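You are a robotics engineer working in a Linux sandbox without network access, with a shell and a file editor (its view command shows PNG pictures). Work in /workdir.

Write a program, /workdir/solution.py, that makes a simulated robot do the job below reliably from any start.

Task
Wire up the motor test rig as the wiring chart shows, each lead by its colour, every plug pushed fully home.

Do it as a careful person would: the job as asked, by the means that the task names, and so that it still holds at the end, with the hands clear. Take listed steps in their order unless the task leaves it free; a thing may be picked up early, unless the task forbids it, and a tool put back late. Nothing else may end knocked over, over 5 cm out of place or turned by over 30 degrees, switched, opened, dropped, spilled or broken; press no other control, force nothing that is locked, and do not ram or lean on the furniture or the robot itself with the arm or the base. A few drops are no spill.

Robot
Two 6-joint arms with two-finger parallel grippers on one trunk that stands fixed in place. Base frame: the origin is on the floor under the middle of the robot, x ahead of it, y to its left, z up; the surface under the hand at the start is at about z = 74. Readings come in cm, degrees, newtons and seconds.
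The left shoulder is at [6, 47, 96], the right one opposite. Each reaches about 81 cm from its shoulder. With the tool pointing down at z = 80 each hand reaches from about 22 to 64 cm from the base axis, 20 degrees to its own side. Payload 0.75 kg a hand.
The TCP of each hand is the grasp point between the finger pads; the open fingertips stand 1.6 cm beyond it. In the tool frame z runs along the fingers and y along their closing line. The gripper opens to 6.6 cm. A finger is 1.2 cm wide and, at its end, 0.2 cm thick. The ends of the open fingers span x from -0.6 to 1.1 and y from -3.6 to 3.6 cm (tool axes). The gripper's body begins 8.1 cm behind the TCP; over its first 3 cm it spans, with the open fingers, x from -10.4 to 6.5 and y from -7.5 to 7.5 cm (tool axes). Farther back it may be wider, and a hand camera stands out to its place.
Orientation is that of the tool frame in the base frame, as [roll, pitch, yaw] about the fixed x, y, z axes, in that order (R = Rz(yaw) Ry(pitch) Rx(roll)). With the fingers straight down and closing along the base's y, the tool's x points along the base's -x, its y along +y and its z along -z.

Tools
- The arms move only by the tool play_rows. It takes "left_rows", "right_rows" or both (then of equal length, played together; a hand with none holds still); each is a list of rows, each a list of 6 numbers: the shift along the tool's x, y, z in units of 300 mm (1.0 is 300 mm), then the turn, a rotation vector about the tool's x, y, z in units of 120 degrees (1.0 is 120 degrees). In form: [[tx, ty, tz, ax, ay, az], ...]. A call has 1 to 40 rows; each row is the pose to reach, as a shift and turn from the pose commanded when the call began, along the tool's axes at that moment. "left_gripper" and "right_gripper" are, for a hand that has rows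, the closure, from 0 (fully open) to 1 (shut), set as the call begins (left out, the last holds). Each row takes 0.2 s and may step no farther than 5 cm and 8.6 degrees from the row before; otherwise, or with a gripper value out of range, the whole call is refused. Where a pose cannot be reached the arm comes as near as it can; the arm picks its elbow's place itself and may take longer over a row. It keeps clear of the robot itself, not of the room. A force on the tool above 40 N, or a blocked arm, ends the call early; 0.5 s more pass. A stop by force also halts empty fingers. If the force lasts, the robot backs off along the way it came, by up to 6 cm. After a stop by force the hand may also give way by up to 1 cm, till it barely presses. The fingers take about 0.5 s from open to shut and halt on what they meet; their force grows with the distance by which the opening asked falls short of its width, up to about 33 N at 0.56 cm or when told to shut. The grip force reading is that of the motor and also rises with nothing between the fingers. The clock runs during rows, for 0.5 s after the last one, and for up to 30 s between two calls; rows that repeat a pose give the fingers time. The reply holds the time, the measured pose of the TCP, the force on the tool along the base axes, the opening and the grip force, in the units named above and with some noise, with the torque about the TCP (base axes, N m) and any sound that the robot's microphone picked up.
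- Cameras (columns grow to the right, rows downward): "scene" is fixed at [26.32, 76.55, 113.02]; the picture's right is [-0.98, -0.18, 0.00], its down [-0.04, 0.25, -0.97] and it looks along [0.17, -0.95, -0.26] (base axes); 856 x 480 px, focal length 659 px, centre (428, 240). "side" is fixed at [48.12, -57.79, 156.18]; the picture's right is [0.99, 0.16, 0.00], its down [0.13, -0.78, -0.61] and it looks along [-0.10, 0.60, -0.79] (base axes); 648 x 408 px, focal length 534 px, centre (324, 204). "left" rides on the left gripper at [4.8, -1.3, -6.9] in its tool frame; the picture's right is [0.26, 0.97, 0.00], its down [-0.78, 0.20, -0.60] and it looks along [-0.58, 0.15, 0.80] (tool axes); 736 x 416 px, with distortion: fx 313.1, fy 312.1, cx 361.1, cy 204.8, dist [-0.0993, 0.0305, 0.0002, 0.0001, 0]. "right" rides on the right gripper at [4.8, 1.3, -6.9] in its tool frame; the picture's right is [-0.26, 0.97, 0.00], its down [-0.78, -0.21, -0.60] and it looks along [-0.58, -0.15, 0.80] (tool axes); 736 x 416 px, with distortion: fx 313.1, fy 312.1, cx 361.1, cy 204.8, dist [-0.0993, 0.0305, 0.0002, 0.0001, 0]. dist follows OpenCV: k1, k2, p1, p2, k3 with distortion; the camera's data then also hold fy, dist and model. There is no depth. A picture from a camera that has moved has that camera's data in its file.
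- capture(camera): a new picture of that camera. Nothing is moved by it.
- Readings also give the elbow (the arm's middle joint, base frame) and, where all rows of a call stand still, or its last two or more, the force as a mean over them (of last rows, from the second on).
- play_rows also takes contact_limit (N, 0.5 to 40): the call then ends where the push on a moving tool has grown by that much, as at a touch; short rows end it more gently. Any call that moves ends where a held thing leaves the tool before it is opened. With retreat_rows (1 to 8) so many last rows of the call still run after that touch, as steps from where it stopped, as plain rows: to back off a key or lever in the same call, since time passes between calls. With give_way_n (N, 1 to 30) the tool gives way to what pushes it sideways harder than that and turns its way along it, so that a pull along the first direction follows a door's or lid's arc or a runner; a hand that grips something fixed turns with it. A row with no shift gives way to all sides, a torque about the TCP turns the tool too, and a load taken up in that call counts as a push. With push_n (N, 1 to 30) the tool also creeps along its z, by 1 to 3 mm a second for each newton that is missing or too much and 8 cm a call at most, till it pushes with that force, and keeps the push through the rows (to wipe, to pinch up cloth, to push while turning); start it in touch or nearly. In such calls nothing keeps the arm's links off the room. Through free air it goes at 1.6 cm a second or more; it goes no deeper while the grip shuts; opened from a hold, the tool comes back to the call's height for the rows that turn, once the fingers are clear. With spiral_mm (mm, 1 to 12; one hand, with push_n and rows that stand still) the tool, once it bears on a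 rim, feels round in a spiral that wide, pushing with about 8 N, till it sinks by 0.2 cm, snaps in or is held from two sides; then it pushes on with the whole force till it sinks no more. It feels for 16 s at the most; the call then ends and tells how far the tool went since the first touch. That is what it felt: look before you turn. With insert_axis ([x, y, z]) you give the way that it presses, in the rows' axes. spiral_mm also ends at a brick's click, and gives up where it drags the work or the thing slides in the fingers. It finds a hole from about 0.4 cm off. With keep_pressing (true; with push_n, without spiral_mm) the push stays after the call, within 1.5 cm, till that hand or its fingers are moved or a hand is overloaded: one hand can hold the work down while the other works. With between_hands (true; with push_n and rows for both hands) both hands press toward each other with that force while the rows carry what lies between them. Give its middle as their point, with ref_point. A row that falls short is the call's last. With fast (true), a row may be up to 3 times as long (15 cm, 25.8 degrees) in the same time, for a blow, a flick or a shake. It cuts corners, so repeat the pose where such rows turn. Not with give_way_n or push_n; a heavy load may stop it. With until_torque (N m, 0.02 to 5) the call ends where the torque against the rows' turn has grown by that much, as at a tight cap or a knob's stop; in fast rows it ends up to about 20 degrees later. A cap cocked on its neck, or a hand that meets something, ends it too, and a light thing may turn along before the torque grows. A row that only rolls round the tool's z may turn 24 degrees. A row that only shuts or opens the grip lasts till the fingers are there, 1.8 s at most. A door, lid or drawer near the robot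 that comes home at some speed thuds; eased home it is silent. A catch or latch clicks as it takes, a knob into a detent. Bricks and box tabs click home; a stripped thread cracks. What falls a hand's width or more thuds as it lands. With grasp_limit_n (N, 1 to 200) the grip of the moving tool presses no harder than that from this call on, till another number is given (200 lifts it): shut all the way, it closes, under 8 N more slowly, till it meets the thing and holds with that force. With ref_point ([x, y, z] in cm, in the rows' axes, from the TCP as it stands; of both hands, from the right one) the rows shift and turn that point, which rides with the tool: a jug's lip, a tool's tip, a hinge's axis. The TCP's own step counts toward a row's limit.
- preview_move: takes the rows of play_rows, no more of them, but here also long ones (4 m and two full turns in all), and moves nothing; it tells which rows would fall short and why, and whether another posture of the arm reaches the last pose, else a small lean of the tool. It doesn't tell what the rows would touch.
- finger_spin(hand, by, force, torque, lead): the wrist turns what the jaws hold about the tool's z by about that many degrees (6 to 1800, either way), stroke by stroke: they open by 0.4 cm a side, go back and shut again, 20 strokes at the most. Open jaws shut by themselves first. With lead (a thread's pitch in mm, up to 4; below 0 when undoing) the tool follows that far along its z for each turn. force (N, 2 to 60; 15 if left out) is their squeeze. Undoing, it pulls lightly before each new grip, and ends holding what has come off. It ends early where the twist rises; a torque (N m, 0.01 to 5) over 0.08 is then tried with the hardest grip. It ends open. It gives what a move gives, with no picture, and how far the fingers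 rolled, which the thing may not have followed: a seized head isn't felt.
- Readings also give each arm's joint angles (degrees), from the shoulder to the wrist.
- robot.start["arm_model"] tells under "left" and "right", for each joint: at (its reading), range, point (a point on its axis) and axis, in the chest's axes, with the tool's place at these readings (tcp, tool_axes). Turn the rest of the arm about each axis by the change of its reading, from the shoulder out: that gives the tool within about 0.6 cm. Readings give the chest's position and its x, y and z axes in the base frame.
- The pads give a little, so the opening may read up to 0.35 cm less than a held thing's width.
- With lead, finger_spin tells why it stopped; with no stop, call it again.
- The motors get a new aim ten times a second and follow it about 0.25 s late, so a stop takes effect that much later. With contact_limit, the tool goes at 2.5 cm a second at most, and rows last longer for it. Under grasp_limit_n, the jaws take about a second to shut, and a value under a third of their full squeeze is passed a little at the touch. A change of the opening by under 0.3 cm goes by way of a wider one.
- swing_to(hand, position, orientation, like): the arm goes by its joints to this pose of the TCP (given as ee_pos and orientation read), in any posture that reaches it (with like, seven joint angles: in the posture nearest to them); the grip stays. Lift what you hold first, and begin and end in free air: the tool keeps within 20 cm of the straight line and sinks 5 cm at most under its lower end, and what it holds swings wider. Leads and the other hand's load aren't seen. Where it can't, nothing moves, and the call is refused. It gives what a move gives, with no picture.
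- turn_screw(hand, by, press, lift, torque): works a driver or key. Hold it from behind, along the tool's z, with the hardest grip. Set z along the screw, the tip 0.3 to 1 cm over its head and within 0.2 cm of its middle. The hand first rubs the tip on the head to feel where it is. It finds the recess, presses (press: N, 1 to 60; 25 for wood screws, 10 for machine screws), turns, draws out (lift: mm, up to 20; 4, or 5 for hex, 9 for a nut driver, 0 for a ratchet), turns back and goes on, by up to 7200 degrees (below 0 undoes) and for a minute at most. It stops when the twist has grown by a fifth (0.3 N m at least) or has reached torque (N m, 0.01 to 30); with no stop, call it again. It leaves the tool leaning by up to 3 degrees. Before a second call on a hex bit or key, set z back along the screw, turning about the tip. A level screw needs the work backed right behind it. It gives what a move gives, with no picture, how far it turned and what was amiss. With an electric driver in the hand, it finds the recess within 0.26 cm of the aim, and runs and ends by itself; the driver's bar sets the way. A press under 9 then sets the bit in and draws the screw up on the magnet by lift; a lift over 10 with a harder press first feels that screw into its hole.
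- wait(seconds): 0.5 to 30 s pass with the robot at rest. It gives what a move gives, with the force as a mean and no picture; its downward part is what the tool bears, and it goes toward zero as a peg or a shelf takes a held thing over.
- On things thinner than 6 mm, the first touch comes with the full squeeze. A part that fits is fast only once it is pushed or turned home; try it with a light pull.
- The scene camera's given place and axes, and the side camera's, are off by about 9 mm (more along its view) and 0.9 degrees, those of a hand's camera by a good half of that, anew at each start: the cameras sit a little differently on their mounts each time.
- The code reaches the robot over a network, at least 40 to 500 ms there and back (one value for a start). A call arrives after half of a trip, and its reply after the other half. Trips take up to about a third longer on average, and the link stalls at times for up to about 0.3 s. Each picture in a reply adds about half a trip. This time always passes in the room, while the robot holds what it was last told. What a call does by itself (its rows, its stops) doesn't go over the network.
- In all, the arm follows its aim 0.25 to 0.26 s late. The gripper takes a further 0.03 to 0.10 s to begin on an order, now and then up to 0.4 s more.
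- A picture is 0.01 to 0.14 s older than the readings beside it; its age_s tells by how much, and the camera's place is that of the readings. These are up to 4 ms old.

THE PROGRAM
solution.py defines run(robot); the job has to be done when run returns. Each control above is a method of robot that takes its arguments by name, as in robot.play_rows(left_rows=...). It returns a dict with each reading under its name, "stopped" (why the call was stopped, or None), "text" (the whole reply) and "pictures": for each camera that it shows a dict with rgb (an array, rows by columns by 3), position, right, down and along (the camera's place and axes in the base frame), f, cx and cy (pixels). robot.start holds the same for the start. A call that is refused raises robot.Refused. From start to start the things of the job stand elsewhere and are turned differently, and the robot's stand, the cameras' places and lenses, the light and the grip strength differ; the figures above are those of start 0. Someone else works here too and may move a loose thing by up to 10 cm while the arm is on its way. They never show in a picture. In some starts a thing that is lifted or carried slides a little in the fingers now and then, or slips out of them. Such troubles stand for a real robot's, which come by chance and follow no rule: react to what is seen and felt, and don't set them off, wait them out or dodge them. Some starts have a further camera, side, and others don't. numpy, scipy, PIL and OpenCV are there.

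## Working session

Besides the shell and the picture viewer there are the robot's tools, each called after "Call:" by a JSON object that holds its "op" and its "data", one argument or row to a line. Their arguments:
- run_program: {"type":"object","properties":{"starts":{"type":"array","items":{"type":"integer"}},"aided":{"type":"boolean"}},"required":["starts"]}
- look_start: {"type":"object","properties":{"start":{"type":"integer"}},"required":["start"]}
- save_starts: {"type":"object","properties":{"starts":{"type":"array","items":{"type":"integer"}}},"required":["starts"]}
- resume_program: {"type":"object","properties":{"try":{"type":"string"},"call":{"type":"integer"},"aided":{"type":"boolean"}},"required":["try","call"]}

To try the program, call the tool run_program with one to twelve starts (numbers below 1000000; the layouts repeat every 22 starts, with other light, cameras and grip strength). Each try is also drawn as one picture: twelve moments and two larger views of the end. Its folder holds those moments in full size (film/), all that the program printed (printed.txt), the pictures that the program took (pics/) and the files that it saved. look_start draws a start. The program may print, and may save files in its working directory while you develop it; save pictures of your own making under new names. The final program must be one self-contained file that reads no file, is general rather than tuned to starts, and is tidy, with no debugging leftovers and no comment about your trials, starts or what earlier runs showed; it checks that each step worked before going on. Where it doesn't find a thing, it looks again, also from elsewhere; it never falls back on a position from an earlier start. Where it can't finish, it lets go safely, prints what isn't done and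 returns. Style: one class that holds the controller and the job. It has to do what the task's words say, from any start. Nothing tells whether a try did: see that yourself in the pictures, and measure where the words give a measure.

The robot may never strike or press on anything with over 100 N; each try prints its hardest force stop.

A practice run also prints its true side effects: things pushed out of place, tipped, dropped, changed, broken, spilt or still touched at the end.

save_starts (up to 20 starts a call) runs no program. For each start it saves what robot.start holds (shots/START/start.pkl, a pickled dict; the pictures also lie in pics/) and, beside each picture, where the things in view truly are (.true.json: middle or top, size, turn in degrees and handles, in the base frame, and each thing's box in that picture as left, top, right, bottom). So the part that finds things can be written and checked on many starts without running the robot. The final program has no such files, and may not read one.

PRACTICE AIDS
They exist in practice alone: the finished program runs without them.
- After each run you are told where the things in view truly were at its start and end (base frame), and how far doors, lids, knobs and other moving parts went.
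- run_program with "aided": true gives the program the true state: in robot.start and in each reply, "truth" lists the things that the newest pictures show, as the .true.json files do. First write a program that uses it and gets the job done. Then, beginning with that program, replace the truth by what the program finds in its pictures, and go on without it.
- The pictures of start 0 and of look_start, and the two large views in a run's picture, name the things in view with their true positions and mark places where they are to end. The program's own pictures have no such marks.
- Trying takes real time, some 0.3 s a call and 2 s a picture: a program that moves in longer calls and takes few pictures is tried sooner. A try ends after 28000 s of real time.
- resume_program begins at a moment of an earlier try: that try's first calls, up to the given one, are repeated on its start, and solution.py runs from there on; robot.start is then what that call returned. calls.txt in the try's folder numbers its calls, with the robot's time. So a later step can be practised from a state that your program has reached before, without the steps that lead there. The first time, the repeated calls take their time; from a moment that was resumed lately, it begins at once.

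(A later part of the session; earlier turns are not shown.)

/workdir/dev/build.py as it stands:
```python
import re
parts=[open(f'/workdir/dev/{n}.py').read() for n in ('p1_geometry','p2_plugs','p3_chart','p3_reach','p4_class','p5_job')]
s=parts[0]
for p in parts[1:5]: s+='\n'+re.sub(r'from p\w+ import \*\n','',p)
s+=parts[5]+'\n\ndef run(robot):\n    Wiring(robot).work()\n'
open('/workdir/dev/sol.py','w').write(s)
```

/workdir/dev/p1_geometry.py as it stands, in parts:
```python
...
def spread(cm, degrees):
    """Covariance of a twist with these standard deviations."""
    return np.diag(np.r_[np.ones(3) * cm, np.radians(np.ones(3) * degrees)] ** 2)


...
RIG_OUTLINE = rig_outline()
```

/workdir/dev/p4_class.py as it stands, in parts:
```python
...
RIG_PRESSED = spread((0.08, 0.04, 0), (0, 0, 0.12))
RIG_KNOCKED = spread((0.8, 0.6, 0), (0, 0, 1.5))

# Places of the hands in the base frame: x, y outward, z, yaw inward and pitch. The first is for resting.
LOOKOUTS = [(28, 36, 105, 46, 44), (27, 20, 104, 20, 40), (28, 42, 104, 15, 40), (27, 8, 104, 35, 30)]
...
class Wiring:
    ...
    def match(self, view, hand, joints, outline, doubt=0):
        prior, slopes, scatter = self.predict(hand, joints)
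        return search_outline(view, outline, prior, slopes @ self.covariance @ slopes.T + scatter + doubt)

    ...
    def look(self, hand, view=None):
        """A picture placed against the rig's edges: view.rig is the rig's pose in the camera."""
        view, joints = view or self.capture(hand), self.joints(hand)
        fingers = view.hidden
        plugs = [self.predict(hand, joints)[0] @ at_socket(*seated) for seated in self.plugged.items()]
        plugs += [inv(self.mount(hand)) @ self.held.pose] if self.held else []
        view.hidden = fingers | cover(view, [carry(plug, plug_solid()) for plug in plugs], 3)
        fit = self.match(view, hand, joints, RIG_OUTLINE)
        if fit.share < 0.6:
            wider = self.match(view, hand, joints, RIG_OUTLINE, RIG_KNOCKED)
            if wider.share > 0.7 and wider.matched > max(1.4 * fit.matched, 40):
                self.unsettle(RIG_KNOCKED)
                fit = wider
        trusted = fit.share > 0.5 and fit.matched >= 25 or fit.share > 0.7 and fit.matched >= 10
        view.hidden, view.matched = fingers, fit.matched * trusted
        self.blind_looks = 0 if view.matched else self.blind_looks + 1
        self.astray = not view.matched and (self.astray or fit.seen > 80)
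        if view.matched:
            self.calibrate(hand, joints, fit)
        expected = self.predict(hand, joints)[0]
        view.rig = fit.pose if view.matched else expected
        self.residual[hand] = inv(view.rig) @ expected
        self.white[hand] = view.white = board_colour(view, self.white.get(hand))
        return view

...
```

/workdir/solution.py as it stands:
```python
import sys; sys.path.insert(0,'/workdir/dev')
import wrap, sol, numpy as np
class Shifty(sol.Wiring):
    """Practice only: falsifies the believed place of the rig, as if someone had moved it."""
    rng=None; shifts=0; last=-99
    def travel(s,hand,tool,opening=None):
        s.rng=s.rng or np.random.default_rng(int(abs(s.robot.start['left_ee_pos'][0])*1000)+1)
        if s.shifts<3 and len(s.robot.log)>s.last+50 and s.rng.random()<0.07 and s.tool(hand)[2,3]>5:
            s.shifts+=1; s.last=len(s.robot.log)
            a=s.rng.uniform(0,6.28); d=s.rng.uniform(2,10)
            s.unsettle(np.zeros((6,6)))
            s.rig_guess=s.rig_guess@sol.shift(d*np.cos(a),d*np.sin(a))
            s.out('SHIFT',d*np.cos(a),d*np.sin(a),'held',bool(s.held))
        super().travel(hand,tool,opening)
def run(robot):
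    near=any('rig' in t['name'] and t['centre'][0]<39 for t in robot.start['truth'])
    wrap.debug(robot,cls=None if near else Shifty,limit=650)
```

```bash
cd /workdir; python3 - <<'E'
def sub(f,a,b,n=1):
    s=open(f).read(); assert s.count(a)==n,(f,a,s.count(a)); open(f,'w').write(s.replace(a,b))
G,C,J='dev/p1_geometry.py','dev/p4_class.py','dev/p5_job.py'
sub(C,'''        if fit.share < 0.6:
            wider = self.match(view, hand, joints, RIG_OUTLINE, RIG_KNOCKED)
''','''        if fit.share < 0.8:
            wider = self.match(view, hand, joints, RIG_OUTLINE, POSTURE_DOUBT)
            fit = wider if wider.matched > 1.12 * fit.matched + 1 else fit
        if fit.share < 0.6:
            wider = self.match(view, hand, joints, RIG_OUTLINE, RIG_KNOCKED)
''')
sub(C,'''RIG_KNOCKED = spread((0.8, 0.6, 0), (0, 0, 1.5))
''','''RIG_KNOCKED = spread((0.8, 0.6, 0), (0, 0, 1.5))
POSTURE_DOUBT = spread(0.15, 0.15)  # how far off a hand may be in a posture that is new to it
''')
E
python3 dev/build.py; cp dev/shifty_driver.txt solution.py; rm -rf runs/025_* runs/00* runs/01[0-7]*; du -sh runs; free -m
```

```text
2.3G	runs
               total        used        free      shared  buff/cache   available
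Mem:            3987         347        3343          13         519        3640
Swap:              0           0           0
```

Call:
{"op": "run_program", "data": {
  "starts": [2020,2002,2004,2006,2009,2016,2019,2023],
  "aided": true
}}

```text
start 2020: the program ran to its end; ended at 783 s after 404 calls; force stops 0; side effects: none; picture: runs/026_start2020/film.png
truly, at the start (base frame, cm): red test lead middle [26.3, 20.5, 75.7]; red plug middle [24.3, 7.2, 76.0], turned 179.0 degrees; red plug middle [27.9, 7.1, 76.0], turned 0.0 degrees; yellow test lead middle [25.8, -16.9, 75.7]; yellow plug middle [24.2, -3.4, 76.0], turned 0.0 degrees; yellow plug middle [27.8, -3.5, 76.0], turned 179.0 degrees; black test lead middle [33.3, 23.5, 75.6]; black plug middle [31.3, 7.1, 76.0], turned 0.0 degrees; black plug middle [34.9, 7.0, 76.0], turned 0.0 degrees; green test lead middle [32.8, -16.9, 75.7]; green plug middle [31.2, -3.5, 76.0], turned 176.0 degrees; green plug middle [34.8, -3.6, 76.0], turned 179.0 degrees; blue test lead middle [39.8, -17.0, 75.7]; blue plug middle [38.2, -3.6, 76.0], turned 179.0 degrees; blue plug middle [41.8, -3.6, 76.0], turned 179.0 degrees; motor test rig middle [38.5, 1.7, 81.0], turned -91.0 degrees
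truly, at the end (base frame, cm): red test lead middle [31.6, 20.6, 77.6]; red plug middle [44.4, 15.2, 79.4], turned -91.0 degrees; red plug middle [44.6, 25.8, 79.4], turned 95.0 degrees; yellow test lead middle [31.3, 4.5, 77.3]; yellow plug middle [44.4, 10.0, 79.4], turned 90.0 degrees; yellow plug middle [44.3, 1.3, 79.4], turned 89.0 degrees; black test lead middle [32.2, 14.0, 77.0]; black plug middle [44.2, -3.5, 79.4], turned 90.0 degrees; black plug middle [44.6, 31.4, 79.4], turned 92.0 degrees; green test lead middle [35.7, -20.5, 77.8]; green plug middle [44.2, -8.3, 79.4], turned -89.0 degrees; green plug middle [44.0, -22.3, 79.4], turned -92.0 degrees; blue test lead middle [34.7, -22.4, 78.2]; blue plug middle [44.1, -13.1, 79.4], turned 104.0 degrees; blue plug middle [44.0, -27.5, 79.4], turned -91.0 degrees
Setback: the plug is not where it was
All ten plugs are home.
calls 404 clock 783.1 real 1509

start 2002: the program ran to its end; ended at 1456 s after 671 calls; force stops 52, the hardest at 70 N; side effects: rig yellow lead a on the floor; rig yellow lead b on the floor; picture: runs/026_start2002/film.png
truly, at the start (base frame, cm): red test lead middle [35.6, 10.3, 75.7]; red plug middle [33.8, -3.1, 76.0], turned 180.0 degrees; red plug middle [37.4, -3.1, 76.0], turned 1.0 degrees; yellow test lead middle [35.7, -27.1, 75.7]; yellow plug middle [33.8, -13.7, 76.0], turned 0.0 degrees; yellow plug middle [37.5, -13.7, 76.0], turned 180.0 degrees; black test lead middle [42.6, 13.4, 75.6]; black plug middle [40.8, -3.1, 76.0], turned 0.0 degrees; black plug middle [44.4, -3.0, 76.0], turned 0.0 degrees; green test lead middle [42.7, -27.0, 75.7]; green plug middle [40.8, -13.7, 76.0], turned 177.0 degrees; green plug middle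 [44.4, -13.7, 76.0], turned 180.0 degrees; blue test lead middle [49.7, -27.0, 75.7]; blue plug middle [47.8, -13.6, 76.0], turned 180.0 degrees; blue plug middle [51.4, -13.6, 76.0], turned 179.0 degrees; motor test rig middle [48.1, -8.3, 81.0], turned -90.0 degrees
truly, at the end (base frame, cm): red test lead middle [40.2, 8.4, 76.6]; red plug middle [53.9, 5.2, 79.4], turned 90.0 degrees; red plug middle [38.0, -4.0, 76.0], turned -25.0 degrees; yellow test lead middle [27.2, 6.6, 0.3]; yellow plug middle [25.5, -4.9, 0.6], turned -5.0 degrees; yellow plug middle [28.8, -7.3, 0.6], turned 23.0 degrees; black test lead middle [44.0, 2.5, 76.8]; black plug middle [53.9, -13.5, 79.4], turned 90.0 degrees; black plug middle [61.9, 9.1, 76.1], turned -97.0 degrees; green test lead middle [42.0, -25.8, 77.6]; green plug middle [53.9, -18.3, 79.4], turned -88.0 degrees; green plug middle [54.0, -32.3, 79.4], turned -89.0 degrees; blue test lead middle [47.4, -33.4, 77.4]; blue plug middle [53.9, -23.1, 79.4], turned -91.0 degrees; blue plug middle [54.0, -37.5, 79.4], turned 93.0 degrees; motor test rig middle [48.2, -8.4, 81.0], turned -90.0 degrees
passed its limit at 47 N (the readings are from after the stop); the commanded pose is now the measured one
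Setback: stopped in row 3 (left hand): the force on the tool passed its limit at 56 N (the readings are from after the stop); the commanded pose is now the measured one
Setback: the rig is not where it was
Setback: stopped in row 15 (left hand): the force on the tool passed its limit at 44 N (the readings are from after the stop); the commanded pose is now the measured one
Setback: stopped in row 3 (left hand): the force on the tool passed its limit at 68 N (the readings are from after the stop); the commanded pose is now the measured one
Setback: stopped in row 3 (left hand): the force on the tool passed its limit at 49 N (the readings are from after the stop); the commanded pose is now the measured one
Setback: the rig is not where it was
Setback: stopped in row 15 (left hand): the force on the tool passed its limit at 44 N (the readings are from after the stop); the commanded pose is now the measured one
Setback: stopped in row 3 (left hand): the force on the tool passed its limit at 55 N (the readings are from after the stop); the commanded pose is now the measured one
Setback: stopped in row 3 (left hand): the force on the tool passed its limit at 57 N (the readings are from after the stop); the commanded pose is now the measured one
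Setback: the rig is not where it was
Setback: stopped in row 15 (left hand): the force on the tool passed its limit at 45 N (the readings are from after the stop); the commanded pose is now the measured one
Setback: stopped in row 3 (left hand): the force on the tool passed its limit at 47 N (the readings are from after the stop); the commanded pose is now the measured one
Setback: stopped in row 3 (left hand): the force on the tool passed its limit at 48 N (the readings are from after the stop); the commanded pose is now the measured one
Setback: the rig is not where it was
Setback: stopped in row 1 (left hand): the force on the tool passed its limit at 49 N (the readings are from after the stop); the commanded pose is now the measured one
Setback: the rig is not where it was
Setback: the rig is not where it was
Setback: no loose yellow plug was found
Setback: the plug is not where it was
Setback: the plug is not where it was
Setback: the plug is not where it was
Setback: the plug is not where it was
Setback: the plug is not where it was
Setback: the fingers did not close on a plug
calls 671 clock 1455.7 real 2370

start 2004: the program ran to its end; ended at 1238 s after 651 calls; force stops 87, the hardest at 79 N; side effects: none; picture: runs/026_start2004/film.png
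truly, at the start (base frame, cm): red test lead middle [30.2, 11.5, 75.7]; red plug middle [28.3, -1.9, 76.0], turned 179.0 degrees; red plug middle [31.9, -1.9, 76.0], turned 1.0 degrees; yellow test lead middle [30.1, -25.9, 75.7]; yellow plug middle [28.3, -12.5, 76.0], turned 0.0 degrees; yellow plug middle [31.9, -12.5, 76.0], turned 180.0 degrees; black test lead middle [37.1, 14.5, 75.6]; black plug middle [35.3, -1.9, 76.0], turned 0.0 degrees; black plug middle [38.9, -1.9, 76.0], turned 0.0 degrees; green test lead middle [37.0, -25.9, 75.7]; green plug middle [35.3, -12.5, 76.0], turned 177.0 degrees; green plug middle [38.9, -12.5, 76.0], turned 179.0 degrees; blue test lead middle [44.0, -25.9, 75.7]; blue plug middle [42.3, -12.5, 76.0], turned 180.0 degrees; blue plug middle [45.9, -12.5, 76.0], turned 179.0 degrees; motor test rig middle [42.6, -7.2, 81.0], turned -90.0 degrees
truly, at the end (base frame, cm): red test lead middle [37.2, 13.4, 77.1]; red plug middle [48.6, 6.3, 79.4], turned -88.0 degrees; red plug middle [48.7, 16.9, 79.4], turned -90.0 degrees; yellow test lead middle [41.7, 5.7, 77.9]; yellow plug middle [48.5, 1.1, 79.4], turned -89.0 degrees; yellow plug middle [48.5, -7.6, 79.4], turned -89.0 degrees; black test lead middle [39.4, 21.5, 76.4]; black plug middle [48.7, 22.5, 79.4], turned 90.0 degrees; black plug middle [48.9, 27.2, 76.0], turned 154.0 degrees; green test lead middle [38.9, -27.6, 77.7]; green plug middle [48.5, -17.2, 79.4], turned -88.0 degrees; green plug middle [48.4, -31.2, 79.4], turned -91.0 degrees; blue test lead middle [42.2, -32.1, 77.4]; blue plug middle [48.5, -22.0, 79.4], turned 89.0 degrees; blue plug middle [48.4, -36.4, 79.4], turned 90.0 degrees; motor test rig middle [42.9, -7.3, 81.0], turned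 -90.0 degrees
the stop); the commanded pose is now the measured one
Setback: the rig is not where it was
Setback: stopped in row 14 (left hand): the force on the tool passed its limit at 46 N (the readings are from after the stop); the commanded pose is now the measured one
Setback: stopped in row 3 (left hand): the force on the tool passed its limit at 49 N (the readings are from after the stop); the commanded pose is now the measured one
Setback: stopped in row 3 (left hand): the force on the tool passed its limit at 49 N (the readings are from after the stop); the commanded pose is now the measured one
Setback: the rig is not where it was
Setback: stopped in row 14 (left hand): the force on the tool passed its limit at 46 N (the readings are from after the stop); the commanded pose is now the measured one
Setback: stopped in row 3 (left hand): the force on the tool passed its limit at 47 N (the readings are from after the stop); the commanded pose is now the measured one
Setback: stopped in row 3 (left hand): the force on the tool passed its limit at 59 N (the readings are from after the stop); the commanded pose is now the measured one
Setback: the rig is not where it was
Setback: stopped in row 15 (left hand): the force on the tool passed its limit at 47 N (the readings are from after the stop); the commanded pose is now the measured one
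Setback: stopped in row 3 (left hand): the force on the tool passed its limit at 48 N (the readings are from after the stop); the commanded pose is now the measured one
Setback: stopped in row 3 (left hand): the force on the tool passed its limit at 55 N (the readings are from after the stop); the commanded pose is now the measured one
Setback: the rig is not where it was
Setback: the rig is not where it was
Setback: the plug is not where it was
Setback: stopped in row 5 (left hand): the force on the tool passed its limit at 40 N (the readings are from after the stop); the commanded pose is now the measured one
Setback: stopped in row 5 (left hand): the force on the tool passed its limit at 40 N (the readings are from after the stop); the commanded pose is now the measured one
Setback: the plug is not where it was
Setback: the plug is not where it was
Setback: the plug lies out of reach
Setback: the plug lies out of reach
Setback: the plug lies out of reach
Setback: the plug lies out of reach
Setback: the plug lies out of reach
Setback: the plug lies out of reach
Setback: the plug lies out of reach
calls 651 clock 1237.4 real 2258

start 2006: the program ran to its end; ended at 641 s after 362 calls; force stops 0; side effects: none; picture: runs/026_start2006/film.png
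truly, at the start (base frame, cm): red test lead middle [32.9, 15.3, 75.7]; red plug middle [32.0, 1.8, 76.0], turned -177.0 degrees; red plug middle [35.6, 2.1, 76.0], turned 5.0 degrees; yellow test lead middle [35.5, -22.0, 75.7]; yellow plug middle [32.7, -8.8, 76.0], turned 4.0 degrees; yellow plug middle [36.4, -8.5, 76.0], turned -176.0 degrees; black test lead middle [39.7, 18.8, 75.6]; black plug middle [39.0, 2.3, 76.0], turned 4.0 degrees; black plug middle [42.6, 2.5, 76.0], turned 4.0 degrees; green test lead middle [42.4, -21.5, 75.7]; green plug middle [39.7, -8.3, 76.0], turned -179.0 degrees; green plug middle [43.3, -8.1, 76.0], turned -177.0 degrees; blue test lead middle [49.4, -21.1, 75.7]; blue plug middle [46.7, -7.8, 76.0], turned -176.0 degrees; blue plug middle [50.3, -7.6, 76.0], turned -177.0 degrees; motor test rig middle [46.7, -2.5, 81.0], turned -86.0 degrees
truly, at the end (base frame, cm): red test lead middle [39.0, 13.1, 77.4]; red plug middle [51.4, 11.4, 79.4], turned -101.0 degrees; red plug middle [50.7, 22.0, 79.4], turned -88.0 degrees; yellow test lead middle [39.2, -0.2, 77.4]; yellow plug middle [51.8, 6.3, 79.4], turned 90.0 degrees; yellow plug middle [52.4, -2.4, 79.4], turned 93.0 degrees; black test lead middle [42.0, 10.2, 77.7]; black plug middle [52.7, -7.2, 79.4], turned 94.0 degrees; black plug middle [50.3, 27.6, 79.4], turned 94.0 degrees; green test lead middle [45.2, -24.9, 77.9]; green plug middle [53.1, -12.0, 79.4], turned 94.0 degrees; green plug middle [54.0, -26.0, 79.4], turned -87.0 degrees; blue test lead middle [45.0, -26.2, 77.5]; blue plug middle [53.4, -16.8, 79.4], turned -94.0 degrees; blue plug middle [54.4, -31.1, 79.4], turned -86.0 degrees
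Setback: the plug is not where it was
Setback: the plug is not where it was
Setback: the rig is not where it was
All ten plugs are home.
calls 362 clock 640.8 real 1246

start 2009: the program ran to its end; ended at 737 s after 417 calls; force stops 0; side effects: none; picture: runs/026_start2009/film.png
truly, at the start (base frame, cm): red test lead middle [33.4, 10.9, 75.7]; red plug middle [32.2, -2.6, 76.0], turned -178.0 degrees; red plug middle [35.8, -2.5, 76.0], turned 3.0 degrees; yellow test lead middle [34.9, -26.5, 75.7]; yellow plug middle [32.6, -13.2, 76.0], turned 2.0 degrees; yellow plug middle [36.2, -13.1, 76.0], turned -178.0 degrees; black test lead middle [40.3, 14.2, 75.6]; black plug middle [39.2, -2.3, 76.0], turned 2.0 degrees; black plug middle [42.8, -2.2, 76.0], turned 3.0 degrees; green test lead middle [41.9, -26.2, 75.7]; green plug middle [39.6, -12.9, 76.0], turned 179.0 degrees; green plug middle [43.2, -12.8, 76.0], turned -178.0 degrees; blue test lead middle [48.9, -26.0, 75.7]; blue plug middle [46.6, -12.7, 76.0], turned -178.0 degrees; blue plug middle [50.2, -12.5, 76.0], turned -178.0 degrees; motor test rig middle [46.7, -7.3, 81.0], turned -88.0 degrees
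truly, at the end (base frame, cm): red test lead middle [39.6, 8.2, 77.1]; red plug middle [51.9, 6.5, 79.4], turned 93.0 degrees; red plug middle [51.4, 17.1, 79.4], turned 94.0 degrees; yellow test lead middle [39.3, -5.0, 77.3]; yellow plug middle [52.1, 1.3, 79.4], turned 95.0 degrees; yellow plug middle [52.4, -7.4, 79.4], turned 92.0 degrees; black test lead middle [40.5, 2.6, 77.2]; black plug middle [52.6, -12.2, 79.4], turned 92.0 degrees; black plug middle [51.2, 22.7, 79.4], turned 93.0 degrees; green test lead middle [45.3, -29.4, 77.2]; green plug middle [52.7, -17.0, 79.4], turned 92.0 degrees; green plug middle [53.3, -31.0, 79.4], turned -88.0 degrees; blue test lead middle [45.0, -31.0, 78.5]; blue plug middle [53.0, -21.8, 79.4], turned 92.0 degrees; blue plug middle [53.5, -36.2, 79.4], turned 92.0 degrees
Setback: the rig is not where it was
Setback: the rig is not where it was
All ten plugs are home.
calls 417 clock 736.7 real 1470

start 2016: the program ran to its end; ended at 631 s after 377 calls; force stops 0; side effects: none; picture: runs/026_start2016/film.png
truly, at the start (base frame, cm): red test lead middle [32.8, 32.5, 75.7]; red plug middle [32.2, 19.0, 76.0], turned -175.0 degrees; red plug middle [35.8, 19.3, 76.0], turned 6.0 degrees; yellow test lead middle [36.1, -4.8, 75.7]; yellow plug middle [33.1, 8.4, 76.0], turned 5.0 degrees; yellow plug middle [36.7, 8.8, 76.0], turned -175.0 degrees; black test lead middle [39.5, 36.2, 75.6]; black plug middle [39.1, 19.6, 76.0], turned 5.0 degrees; black plug middle [42.7, 19.9, 76.0], turned 5.0 degrees; green test lead middle [43.0, -4.1, 75.7]; green plug middle [40.1, 9.1, 76.0], turned -178.0 degrees; green plug middle [43.7, 9.4, 76.0], turned -175.0 degrees; blue test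 lead middle [50.0, -3.5, 75.7]; blue plug middle [47.0, 9.7, 76.0], turned -175.0 degrees; blue plug middle [50.6, 10.0, 76.0], turned -176.0 degrees; motor test rig middle [46.9, 15.0, 81.0], turned -85.0 degrees
truly, at the end (base frame, cm): red test lead middle [38.0, 33.1, 77.9]; red plug middle [51.4, 29.0, 79.4], turned -85.0 degrees; red plug middle [50.5, 39.6, 79.4], turned -85.0 degrees; yellow test lead middle [39.4, 17.1, 77.3]; yellow plug middle [51.9, 23.9, 79.4], turned -83.0 degrees; yellow plug middle [52.6, 15.2, 79.4], turned 94.0 degrees; black test lead middle [40.5, 27.7, 77.0]; black plug middle [53.0, 10.4, 79.4], turned 100.0 degrees; black plug middle [50.0, 45.2, 79.4], turned 95.0 degrees; green test lead middle [44.3, -4.3, 78.2]; green plug middle [53.5, 5.6, 79.4], turned -84.0 degrees; green plug middle [54.7, -8.3, 79.4], turned 95.0 degrees; blue test lead middle [45.1, -9.3, 77.8]; blue plug middle [53.9, 0.9, 79.4], turned 97.0 degrees; blue plug middle [55.2, -13.5, 79.4], turned 95.0 degrees; motor test rig middle [46.9, 15.0, 81.0], turned -85.0 degrees
Setback: the plug is not where it was
Setback: the plug is not where it was
All ten plugs are home.
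calls 377 clock 631.3 real 1304

start 2019: the program ran to its end; ended at 667 s after 345 calls; force stops 0; side effects: none; picture: runs/026_start2019/film.png
truly, at the start (base frame, cm): red test lead middle [35.6, 21.2, 75.7]; red plug middle [33.5, 7.8, 76.0], turned 178.0 degrees; red plug middle [37.1, 7.7, 76.0], turned -1.0 degrees; yellow test lead middle [34.6, -16.3, 75.7]; yellow plug middle [33.2, -2.8, 76.0], turned -1.0 degrees; yellow plug middle [36.8, -2.9, 76.0], turned 178.0 degrees; black test lead middle [42.7, 24.0, 75.6]; black plug middle [40.5, 7.6, 76.0], turned -1.0 degrees; black plug middle [44.1, 7.5, 76.0], turned -1.0 degrees; green test lead middle [41.6, -16.4, 75.7]; green plug middle [40.2, -3.0, 76.0], turned 175.0 degrees; green plug middle [43.8, -3.1, 76.0], turned 178.0 degrees; blue test lead middle [48.6, -16.6, 75.7]; blue plug middle [47.2, -3.2, 76.0], turned 178.0 degrees; blue plug middle [50.8, -3.3, 76.0], turned 178.0 degrees; motor test rig middle [47.6, 2.1, 81.0], turned -92.0 degrees
truly, at the end (base frame, cm): red test lead middle [41.0, 21.1, 77.5]; red plug middle [53.7, 15.6, 79.4], turned -92.0 degrees; red plug middle [54.0, 26.1, 79.4], turned -97.0 degrees; yellow test lead middle [44.7, -1.1, 77.8]; yellow plug middle [53.5, 10.3, 79.4], turned 91.0 degrees; yellow plug middle [53.3, 1.6, 79.4], turned 88.0 degrees; black test lead middle [46.5, 20.3, 77.4]; black plug middle [53.2, -3.1, 79.4], turned 88.0 degrees; black plug middle [54.2, 31.7, 79.4], turned -90.0 degrees; green test lead middle [42.4, -10.2, 78.0]; green plug middle [53.1, -7.9, 79.4], turned -91.0 degrees; green plug middle [52.6, -21.9, 79.4], turned 87.0 degrees; blue test lead middle [43.2, -21.8, 78.3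]; blue plug middle [53.0, -12.7, 79.4], turned -92.0 degrees; blue plug middle [52.5, -27.1, 79.4], turned 95.0 degrees
Setback: the plug is not where it was
Setback: the plug is not where it was
All ten plugs are home.
calls 345 clock 667.2 real 1302

start 2023: the program ran to its end; ended at 690 s after 367 calls; force stops 0; side effects: none; picture: runs/026_start2023/film.png
truly, at the start (base frame, cm): red test lead middle [36.1, 17.3, 75.7]; red plug middle [34.0, 4.0, 76.0], turned 179.0 degrees; red plug middle [37.6, 3.9, 76.0], turned 0.0 degrees; yellow test lead middle [35.4, -20.1, 75.7]; yellow plug middle [33.8, -6.7, 76.0], turned -1.0 degrees; yellow plug middle [37.5, -6.7, 76.0], turned 179.0 degrees; black test lead middle [43.1, 20.2, 75.6]; black plug middle [41.0, 3.8, 76.0], turned -1.0 degrees; black plug middle [44.6, 3.8, 76.0], turned -1.0 degrees; green test lead middle [42.4, -20.2, 75.7]; green plug middle [40.8, -6.8, 76.0], turned 176.0 degrees; green plug middle [44.5, -6.8, 76.0], turned 179.0 degrees; blue test lead middle [49.4, -20.3, 75.7]; blue plug middle [47.8, -6.9, 76.0], turned 179.0 degrees; blue plug middle [51.4, -7.0, 76.0], turned 178.0 degrees; motor test rig middle [48.2, -1.6, 81.0], turned -91.0 degrees
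truly, at the end (base frame, cm): red test lead middle [42.0, 14.7, 77.3]; red plug middle [54.3, 11.9, 79.4], turned 91.0 degrees; red plug middle [54.5, 22.5, 79.4], turned -92.0 degrees; yellow test lead middle [41.1, 1.3, 77.3]; yellow plug middle [54.2, 6.7, 79.4], turned -89.0 degrees; yellow plug middle [54.1, -2.0, 79.4], turned 89.0 degrees; black test lead middle [44.5, 11.4, 77.7]; black plug middle [54.0, -6.8, 79.4], turned 89.0 degrees; black plug middle [54.7, 28.1, 79.4], turned -93.0 degrees; green test lead middle [41.7, -18.6, 77.6]; green plug middle [53.9, -11.6, 79.4], turned -90.0 degrees; green plug middle [53.6, -25.6, 79.4], turned 88.0 degrees; blue test lead middle [44.1, -25.3, 78.4]; blue plug middle [53.8, -16.4, 79.4], turned -92.0 degrees; blue plug middle [53.5, -30.8, 79.4], turned 89.0 degrees
Setback: the right camera does not make out the rig
Setback: the plug is not where it was
Setback: the plug is not where it was
All ten plugs are home.
calls 367 clock 689.6 real 1359
```

```bash
cd /workdir; ls dev; wc -l dev/*.py; grep -n "SHIFT\|>> stopped" runs/026_start2002/debug.txt | head -60
```

```text
__pycache__
ba0.py
brief.sh
build.py
c1.py
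c2.py
cal1.py
cal2.py
cal3.py
clumsy_driver.txt
common.py
dbg.py
depths.py
draw.py
drift.py
e1.py
e2.py
e3.py
e4.py
fin0.py
fin1.py
fin2.py
fr.py
fr2.py
fr3.py
fr4.py
fr5.py
g1.py
g2.py
g3.py
g4.py
g5.py
g6.py
geo.json
h1.py
h2.py
k1.py
kin.py
lag1.py
m1.py
m2.py
mont.py
off1.py
off2.pkl
off2.py
off3.py
old
p1_geometry.py
p2_base.py
p2_plugs.py
p3_chart.py
p3_reach.py
p4_class.py
p5_job.py
pl1.py
pl2.py
plugviews.pkl
prof.py
sh1.py
sh2.py
sh3.py
sheet.py
shifty_driver.txt
show.py
sol.py
state.pkl
stats.py
t1.py
trk.py
v1.py
v2.py
v3.py
v4.py
v5.py
verify.py
wrap.py
x1.py
x2.py
x3.py
x4.py
z1.py
    51 dev/ba0.py
     6 dev/build.py
    13 dev/c1.py
    10 dev/c2.py
    20 dev/cal1.py
    26 dev/cal2.py
    34 dev/cal3.py
    20 dev/common.py
    15 dev/dbg.py
    14 dev/depths.py
    11 dev/draw.py
    15 dev/drift.py
    17 dev/e1.py
    12 dev/e2.py
    12 dev/e3.py
     6 dev/e4.py
    14 dev/fin0.py
    20 dev/fin1.py
    69 dev/fin2.py
    13 dev/fr.py
    13 dev/fr2.py
    23 dev/fr3.py
    25 dev/fr4.py
    18 dev/fr5.py
    22 dev/g1.py
    13 dev/g2.py
    18 dev/g3.py
    21 dev/g4.py
    16 dev/g5.py
    21 dev/g6.py
    20 dev/h1.py
     7 dev/h2.py
    12 dev/k1.py
    55 dev/kin.py
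    33 dev/lag1.py
    13 dev/m1.py
    18 dev/m2.py
    15 dev/mont.py
    14 dev/off1.py
    25 dev/off2.py
    37 dev/off3.py
   407 dev/p1_geometry.py
   176 dev/p2_base.py
   215 dev/p2_plugs.py
    70 dev/p3_chart.py
    58 dev/p3_reach.py
   376 dev/p4_class.py
   439 dev/p5_job.py
    53 dev/pl1.py
    10 dev/pl2.py
    10 dev/prof.py
    18 dev/sh1.py
    42 dev/sh2.py
    19 dev/sh3.py
    15 dev/sheet.py
    38 dev/show.py
  1568 dev/sol.py
    16 dev/stats.py
    15 dev/t1.py
   100 dev/trk.py
    10 dev/v1.py
    14 dev/v2.py
    17 dev/v3.py
    22 dev/v4.py
    25 dev/v5.py
    18 dev/verify.py
   134 dev/wrap.py
    10 dev/x1.py
    25 dev/x2.py
    24 dev/x3.py
    12 dev/x4.py
     7 dev/z1.py
  4800 total
238:[175] SHIFT 6.993177552720268 2.416305976380509 held True
244:[178]    >> stopped in row 9 (left hand): the force on the tool passed its limit at 40 N (the readings are from after the stop); the commanded pose is now the measured one None
247:[179]    >> stopped in row 4 (left hand): the force on the tool passed its limit at 40 N (the readings are from after the stop); the commanded pose is now the measured one None
250:[180]    >> stopped in row 6 (left hand): the force on the tool passed its limit at 40 N (the readings are from after the stop); the commanded pose is now the measured one None
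256:[183]    >> stopped in row 15 (left hand): the force on the tool passed its limit at 42 N (the readings are from after the stop); the commanded pose is now the measured one None
258:[184]    >> stopped in row 3 (left hand): the force on the tool passed its limit at 57 N (the readings are from after the stop); the commanded pose is now the measured one None
260:[185]    >> stopped in row 3 (left hand): the force on the tool passed its limit at 60 N (the readings are from after the stop); the commanded pose is now the measured one None
266:[188]    >> stopped in row 15 (left hand): the force on the tool passed its limit at 42 N (the readings are from after the stop); the commanded pose is now the measured one None
268:[189]    >> stopped in row 3 (left hand): the force on the tool passed its limit at 63 N (the readings are from after the stop); the commanded pose is now the measured one None
270:[190]    >> stopped in row 3 (left hand): the force on the tool passed its limit at 55 N (the readings are from after the stop); the commanded pose is now the measured one None
276:[193]    >> stopped in row 15 (left hand): the force on the tool passed its limit at 46 N (the readings are from after the stop); the commanded pose is now the measured one None
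278:[194]    >> stopped in row 3 (left hand): the force on the tool passed its limit at 47 N (the readings are from after the stop); the commanded pose is now the measured one None
280:[195]    >> stopped in row 3 (left hand): the force on the tool passed its limit at 50 N (the readings are from after the stop); the commanded pose is now the measured one None
286:[198]    >> stopped in row 15 (left hand): the force on the tool passed its limit at 42 N (the readings are from after the stop); the commanded pose is now the measured one None
288:[199]    >> stopped in row 3 (left hand): the force on the tool passed its limit at 61 N (the readings are from after the stop); the commanded pose is now the measured one None
290:[200]    >> stopped in row 3 (left hand): the force on the tool passed its limit at 48 N (the readings are from after the stop); the commanded pose is now the measured one None
297:[203]    >> stopped in row 15 (left hand): the force on the tool passed its limit at 40 N (the readings are from after the stop); the commanded pose is now the measured one None
299:[204]    >> stopped in row 3 (left hand): the force on the tool passed its limit at 52 N (the readings are from after the stop); the commanded pose is now the measured one None
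301:[205]    >> stopped in row 3 (left hand): the force on the tool passed its limit at 47 N (the readings are from after the stop); the commanded pose is now the measured one None
307:[208]    >> stopped in row 15 (left hand): the force on the tool passed its limit at 47 N (the readings are from after the stop); the commanded pose is now the measured one None
309:[209]    >> stopped in row 3 (left hand): the force on the tool passed its limit at 50 N (the readings are from after the stop); the commanded pose is now the measured one None
311:[210]    >> stopped in row 3 (left hand): the force on the tool passed its limit at 50 N (the readings are from after the stop); the commanded pose is now the measured one None
317:[213]    >> stopped in row 15 (left hand): the force on the tool passed its limit at 49 N (the readings are from after the stop); the commanded pose is now the measured one None
319:[214]    >> stopped in row 3 (left hand): the force on the tool passed its limit at 53 N (the readings are from after the stop); the commanded pose is now the measured one None
321:[215]    >> stopped in row 3 (left hand): the force on the tool passed its limit at 46 N (the readings are from after the stop); the commanded pose is now the measured one None
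327:[218]    >> stopped in row 15 (left hand): the force on the tool passed its limit at 40 N (the readings are from after the stop); the commanded pose is now the measured one None
329:[219]    >> stopped in row 3 (left hand): the force on the tool passed its limit at 51 N (the readings are from after the stop); the commanded pose is now the measured one None
331:[220]    >> stopped in row 3 (left hand): the force on the tool passed its limit at 58 N (the readings are from after the stop); the commanded pose is now the measured one None
337:[223]    >> stopped in row 15 (left hand): the force on the tool passed its limit at 44 N (the readings are from after the stop); the commanded pose is now the measured one None
339:[224]    >> stopped in row 3 (left hand): the force on the tool passed its limit at 48 N (the readings are from after the stop); the commanded pose is now the measured one None
341:[225]    >> stopped in row 3 (left hand): the force on the tool passed its limit at 57 N (the readings are from after the stop); the commanded pose is now the measured one None
347:[228]    >> stopped in row 15 (left hand): the force on the tool passed its limit at 43 N (the readings are from after the stop); the commanded pose is now the measured one None
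349:[229]    >> stopped in row 3 (left hand): the force on the tool passed its limit at 70 N (the readings are from after the stop); the commanded pose is now the measured one None
351:[230]    >> stopped in row 3 (left hand): the force on the tool passed its limit at 48 N (the readings are from after the stop); the commanded pose is now the measured one None
357:[233]    >> stopped in row 15 (left hand): the force on the tool passed its limit at 40 N (the readings are from after the stop); the commanded pose is now the measured one None
359:[234]    >> stopped in row 3 (left hand): the force on the tool passed its limit at 64 N (the readings are from after the stop); the commanded pose is now the measured one None
361:[235]    >> stopped in row 3 (left hand): the force on the tool passed its limit at 46 N (the readings are from after the stop); the commanded pose is now the measured one None
367:[238]    >> stopped in row 15 (left hand): the force on the tool passed its limit at 44 N (the readings are from after the stop); the commanded pose is now the measured one None
369:[239]    >> stopped in row 3 (left hand): the force on the tool passed its limit at 47 N (the readings are from after the stop); the commanded pose is now the measured one None
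371:[240]    >> stopped in row 3 (left hand): the force on the tool passed its limit at 53 N (the readings are from after the stop); the commanded pose is now the measured one None
377:[243]    >> stopped in row 15 (left hand): the force on the tool passed its limit at 40 N (the readings are from after the stop); the commanded pose is now the measured one None
379:[244]    >> stopped in row 3 (left hand): the force on the tool passed its limit at 47 N (the readings are from after the stop); the commanded pose is now the measured one None
381:[245]    >> stopped in row 3 (left hand): the force on the tool passed its limit at 56 N (the readings are from after the stop); the commanded pose is now the measured one None
387:[248]    >> stopped in row 15 (left hand): the force on the tool passed its limit at 44 N (the readings are from after the stop); the commanded pose is now the measured one None
389:[249]    >> stopped in row 3 (left hand): the force on the tool passed its limit at 68 N (the readings are from after the stop); the commanded pose is now the measured one None
391:[250]    >> stopped in row 3 (left hand): the force on the tool passed its limit at 49 N (the readings are from after the stop); the commanded pose is now the measured one None
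397:[253]    >> stopped in row 15 (left hand): the force on the tool passed its limit at 44 N (the readings are from after the stop); the commanded pose is now the measured one None
399:[254]    >> stopped in row 3 (left hand): the force on the tool passed its limit at 55 N (the readings are from after the stop); the commanded pose is now the measured one None
401:[255]    >> stopped in row 3 (left hand): the force on the tool passed its limit at 57 N (the readings are from after the stop); the commanded pose is now the measured one None
407:[258]    >> stopped in row 15 (left hand): the force on the tool passed its limit at 45 N (the readings are from after the stop); the commanded pose is now the measured one None
409:[259]    >> stopped in row 3 (left hand): the force on the tool passed its limit at 47 N (the readings are from after the stop); the commanded pose is now the measured one None
411:[260]    >> stopped in row 3 (left hand): the force on the tool passed its limit at 48 N (the readings are from after the stop); the commanded pose is now the measured one None
417:[262] SHIFT -2.180951547002147 0.8837715499133264 held True
424:[268]    >> stopped in row 1 (left hand): the force on the tool passed its limit at 49 N (the readings are from after the stop); the commanded pose is now the measured one None
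543:[356] SHIFT -1.6190703911498512 7.936516098506448 held True
```

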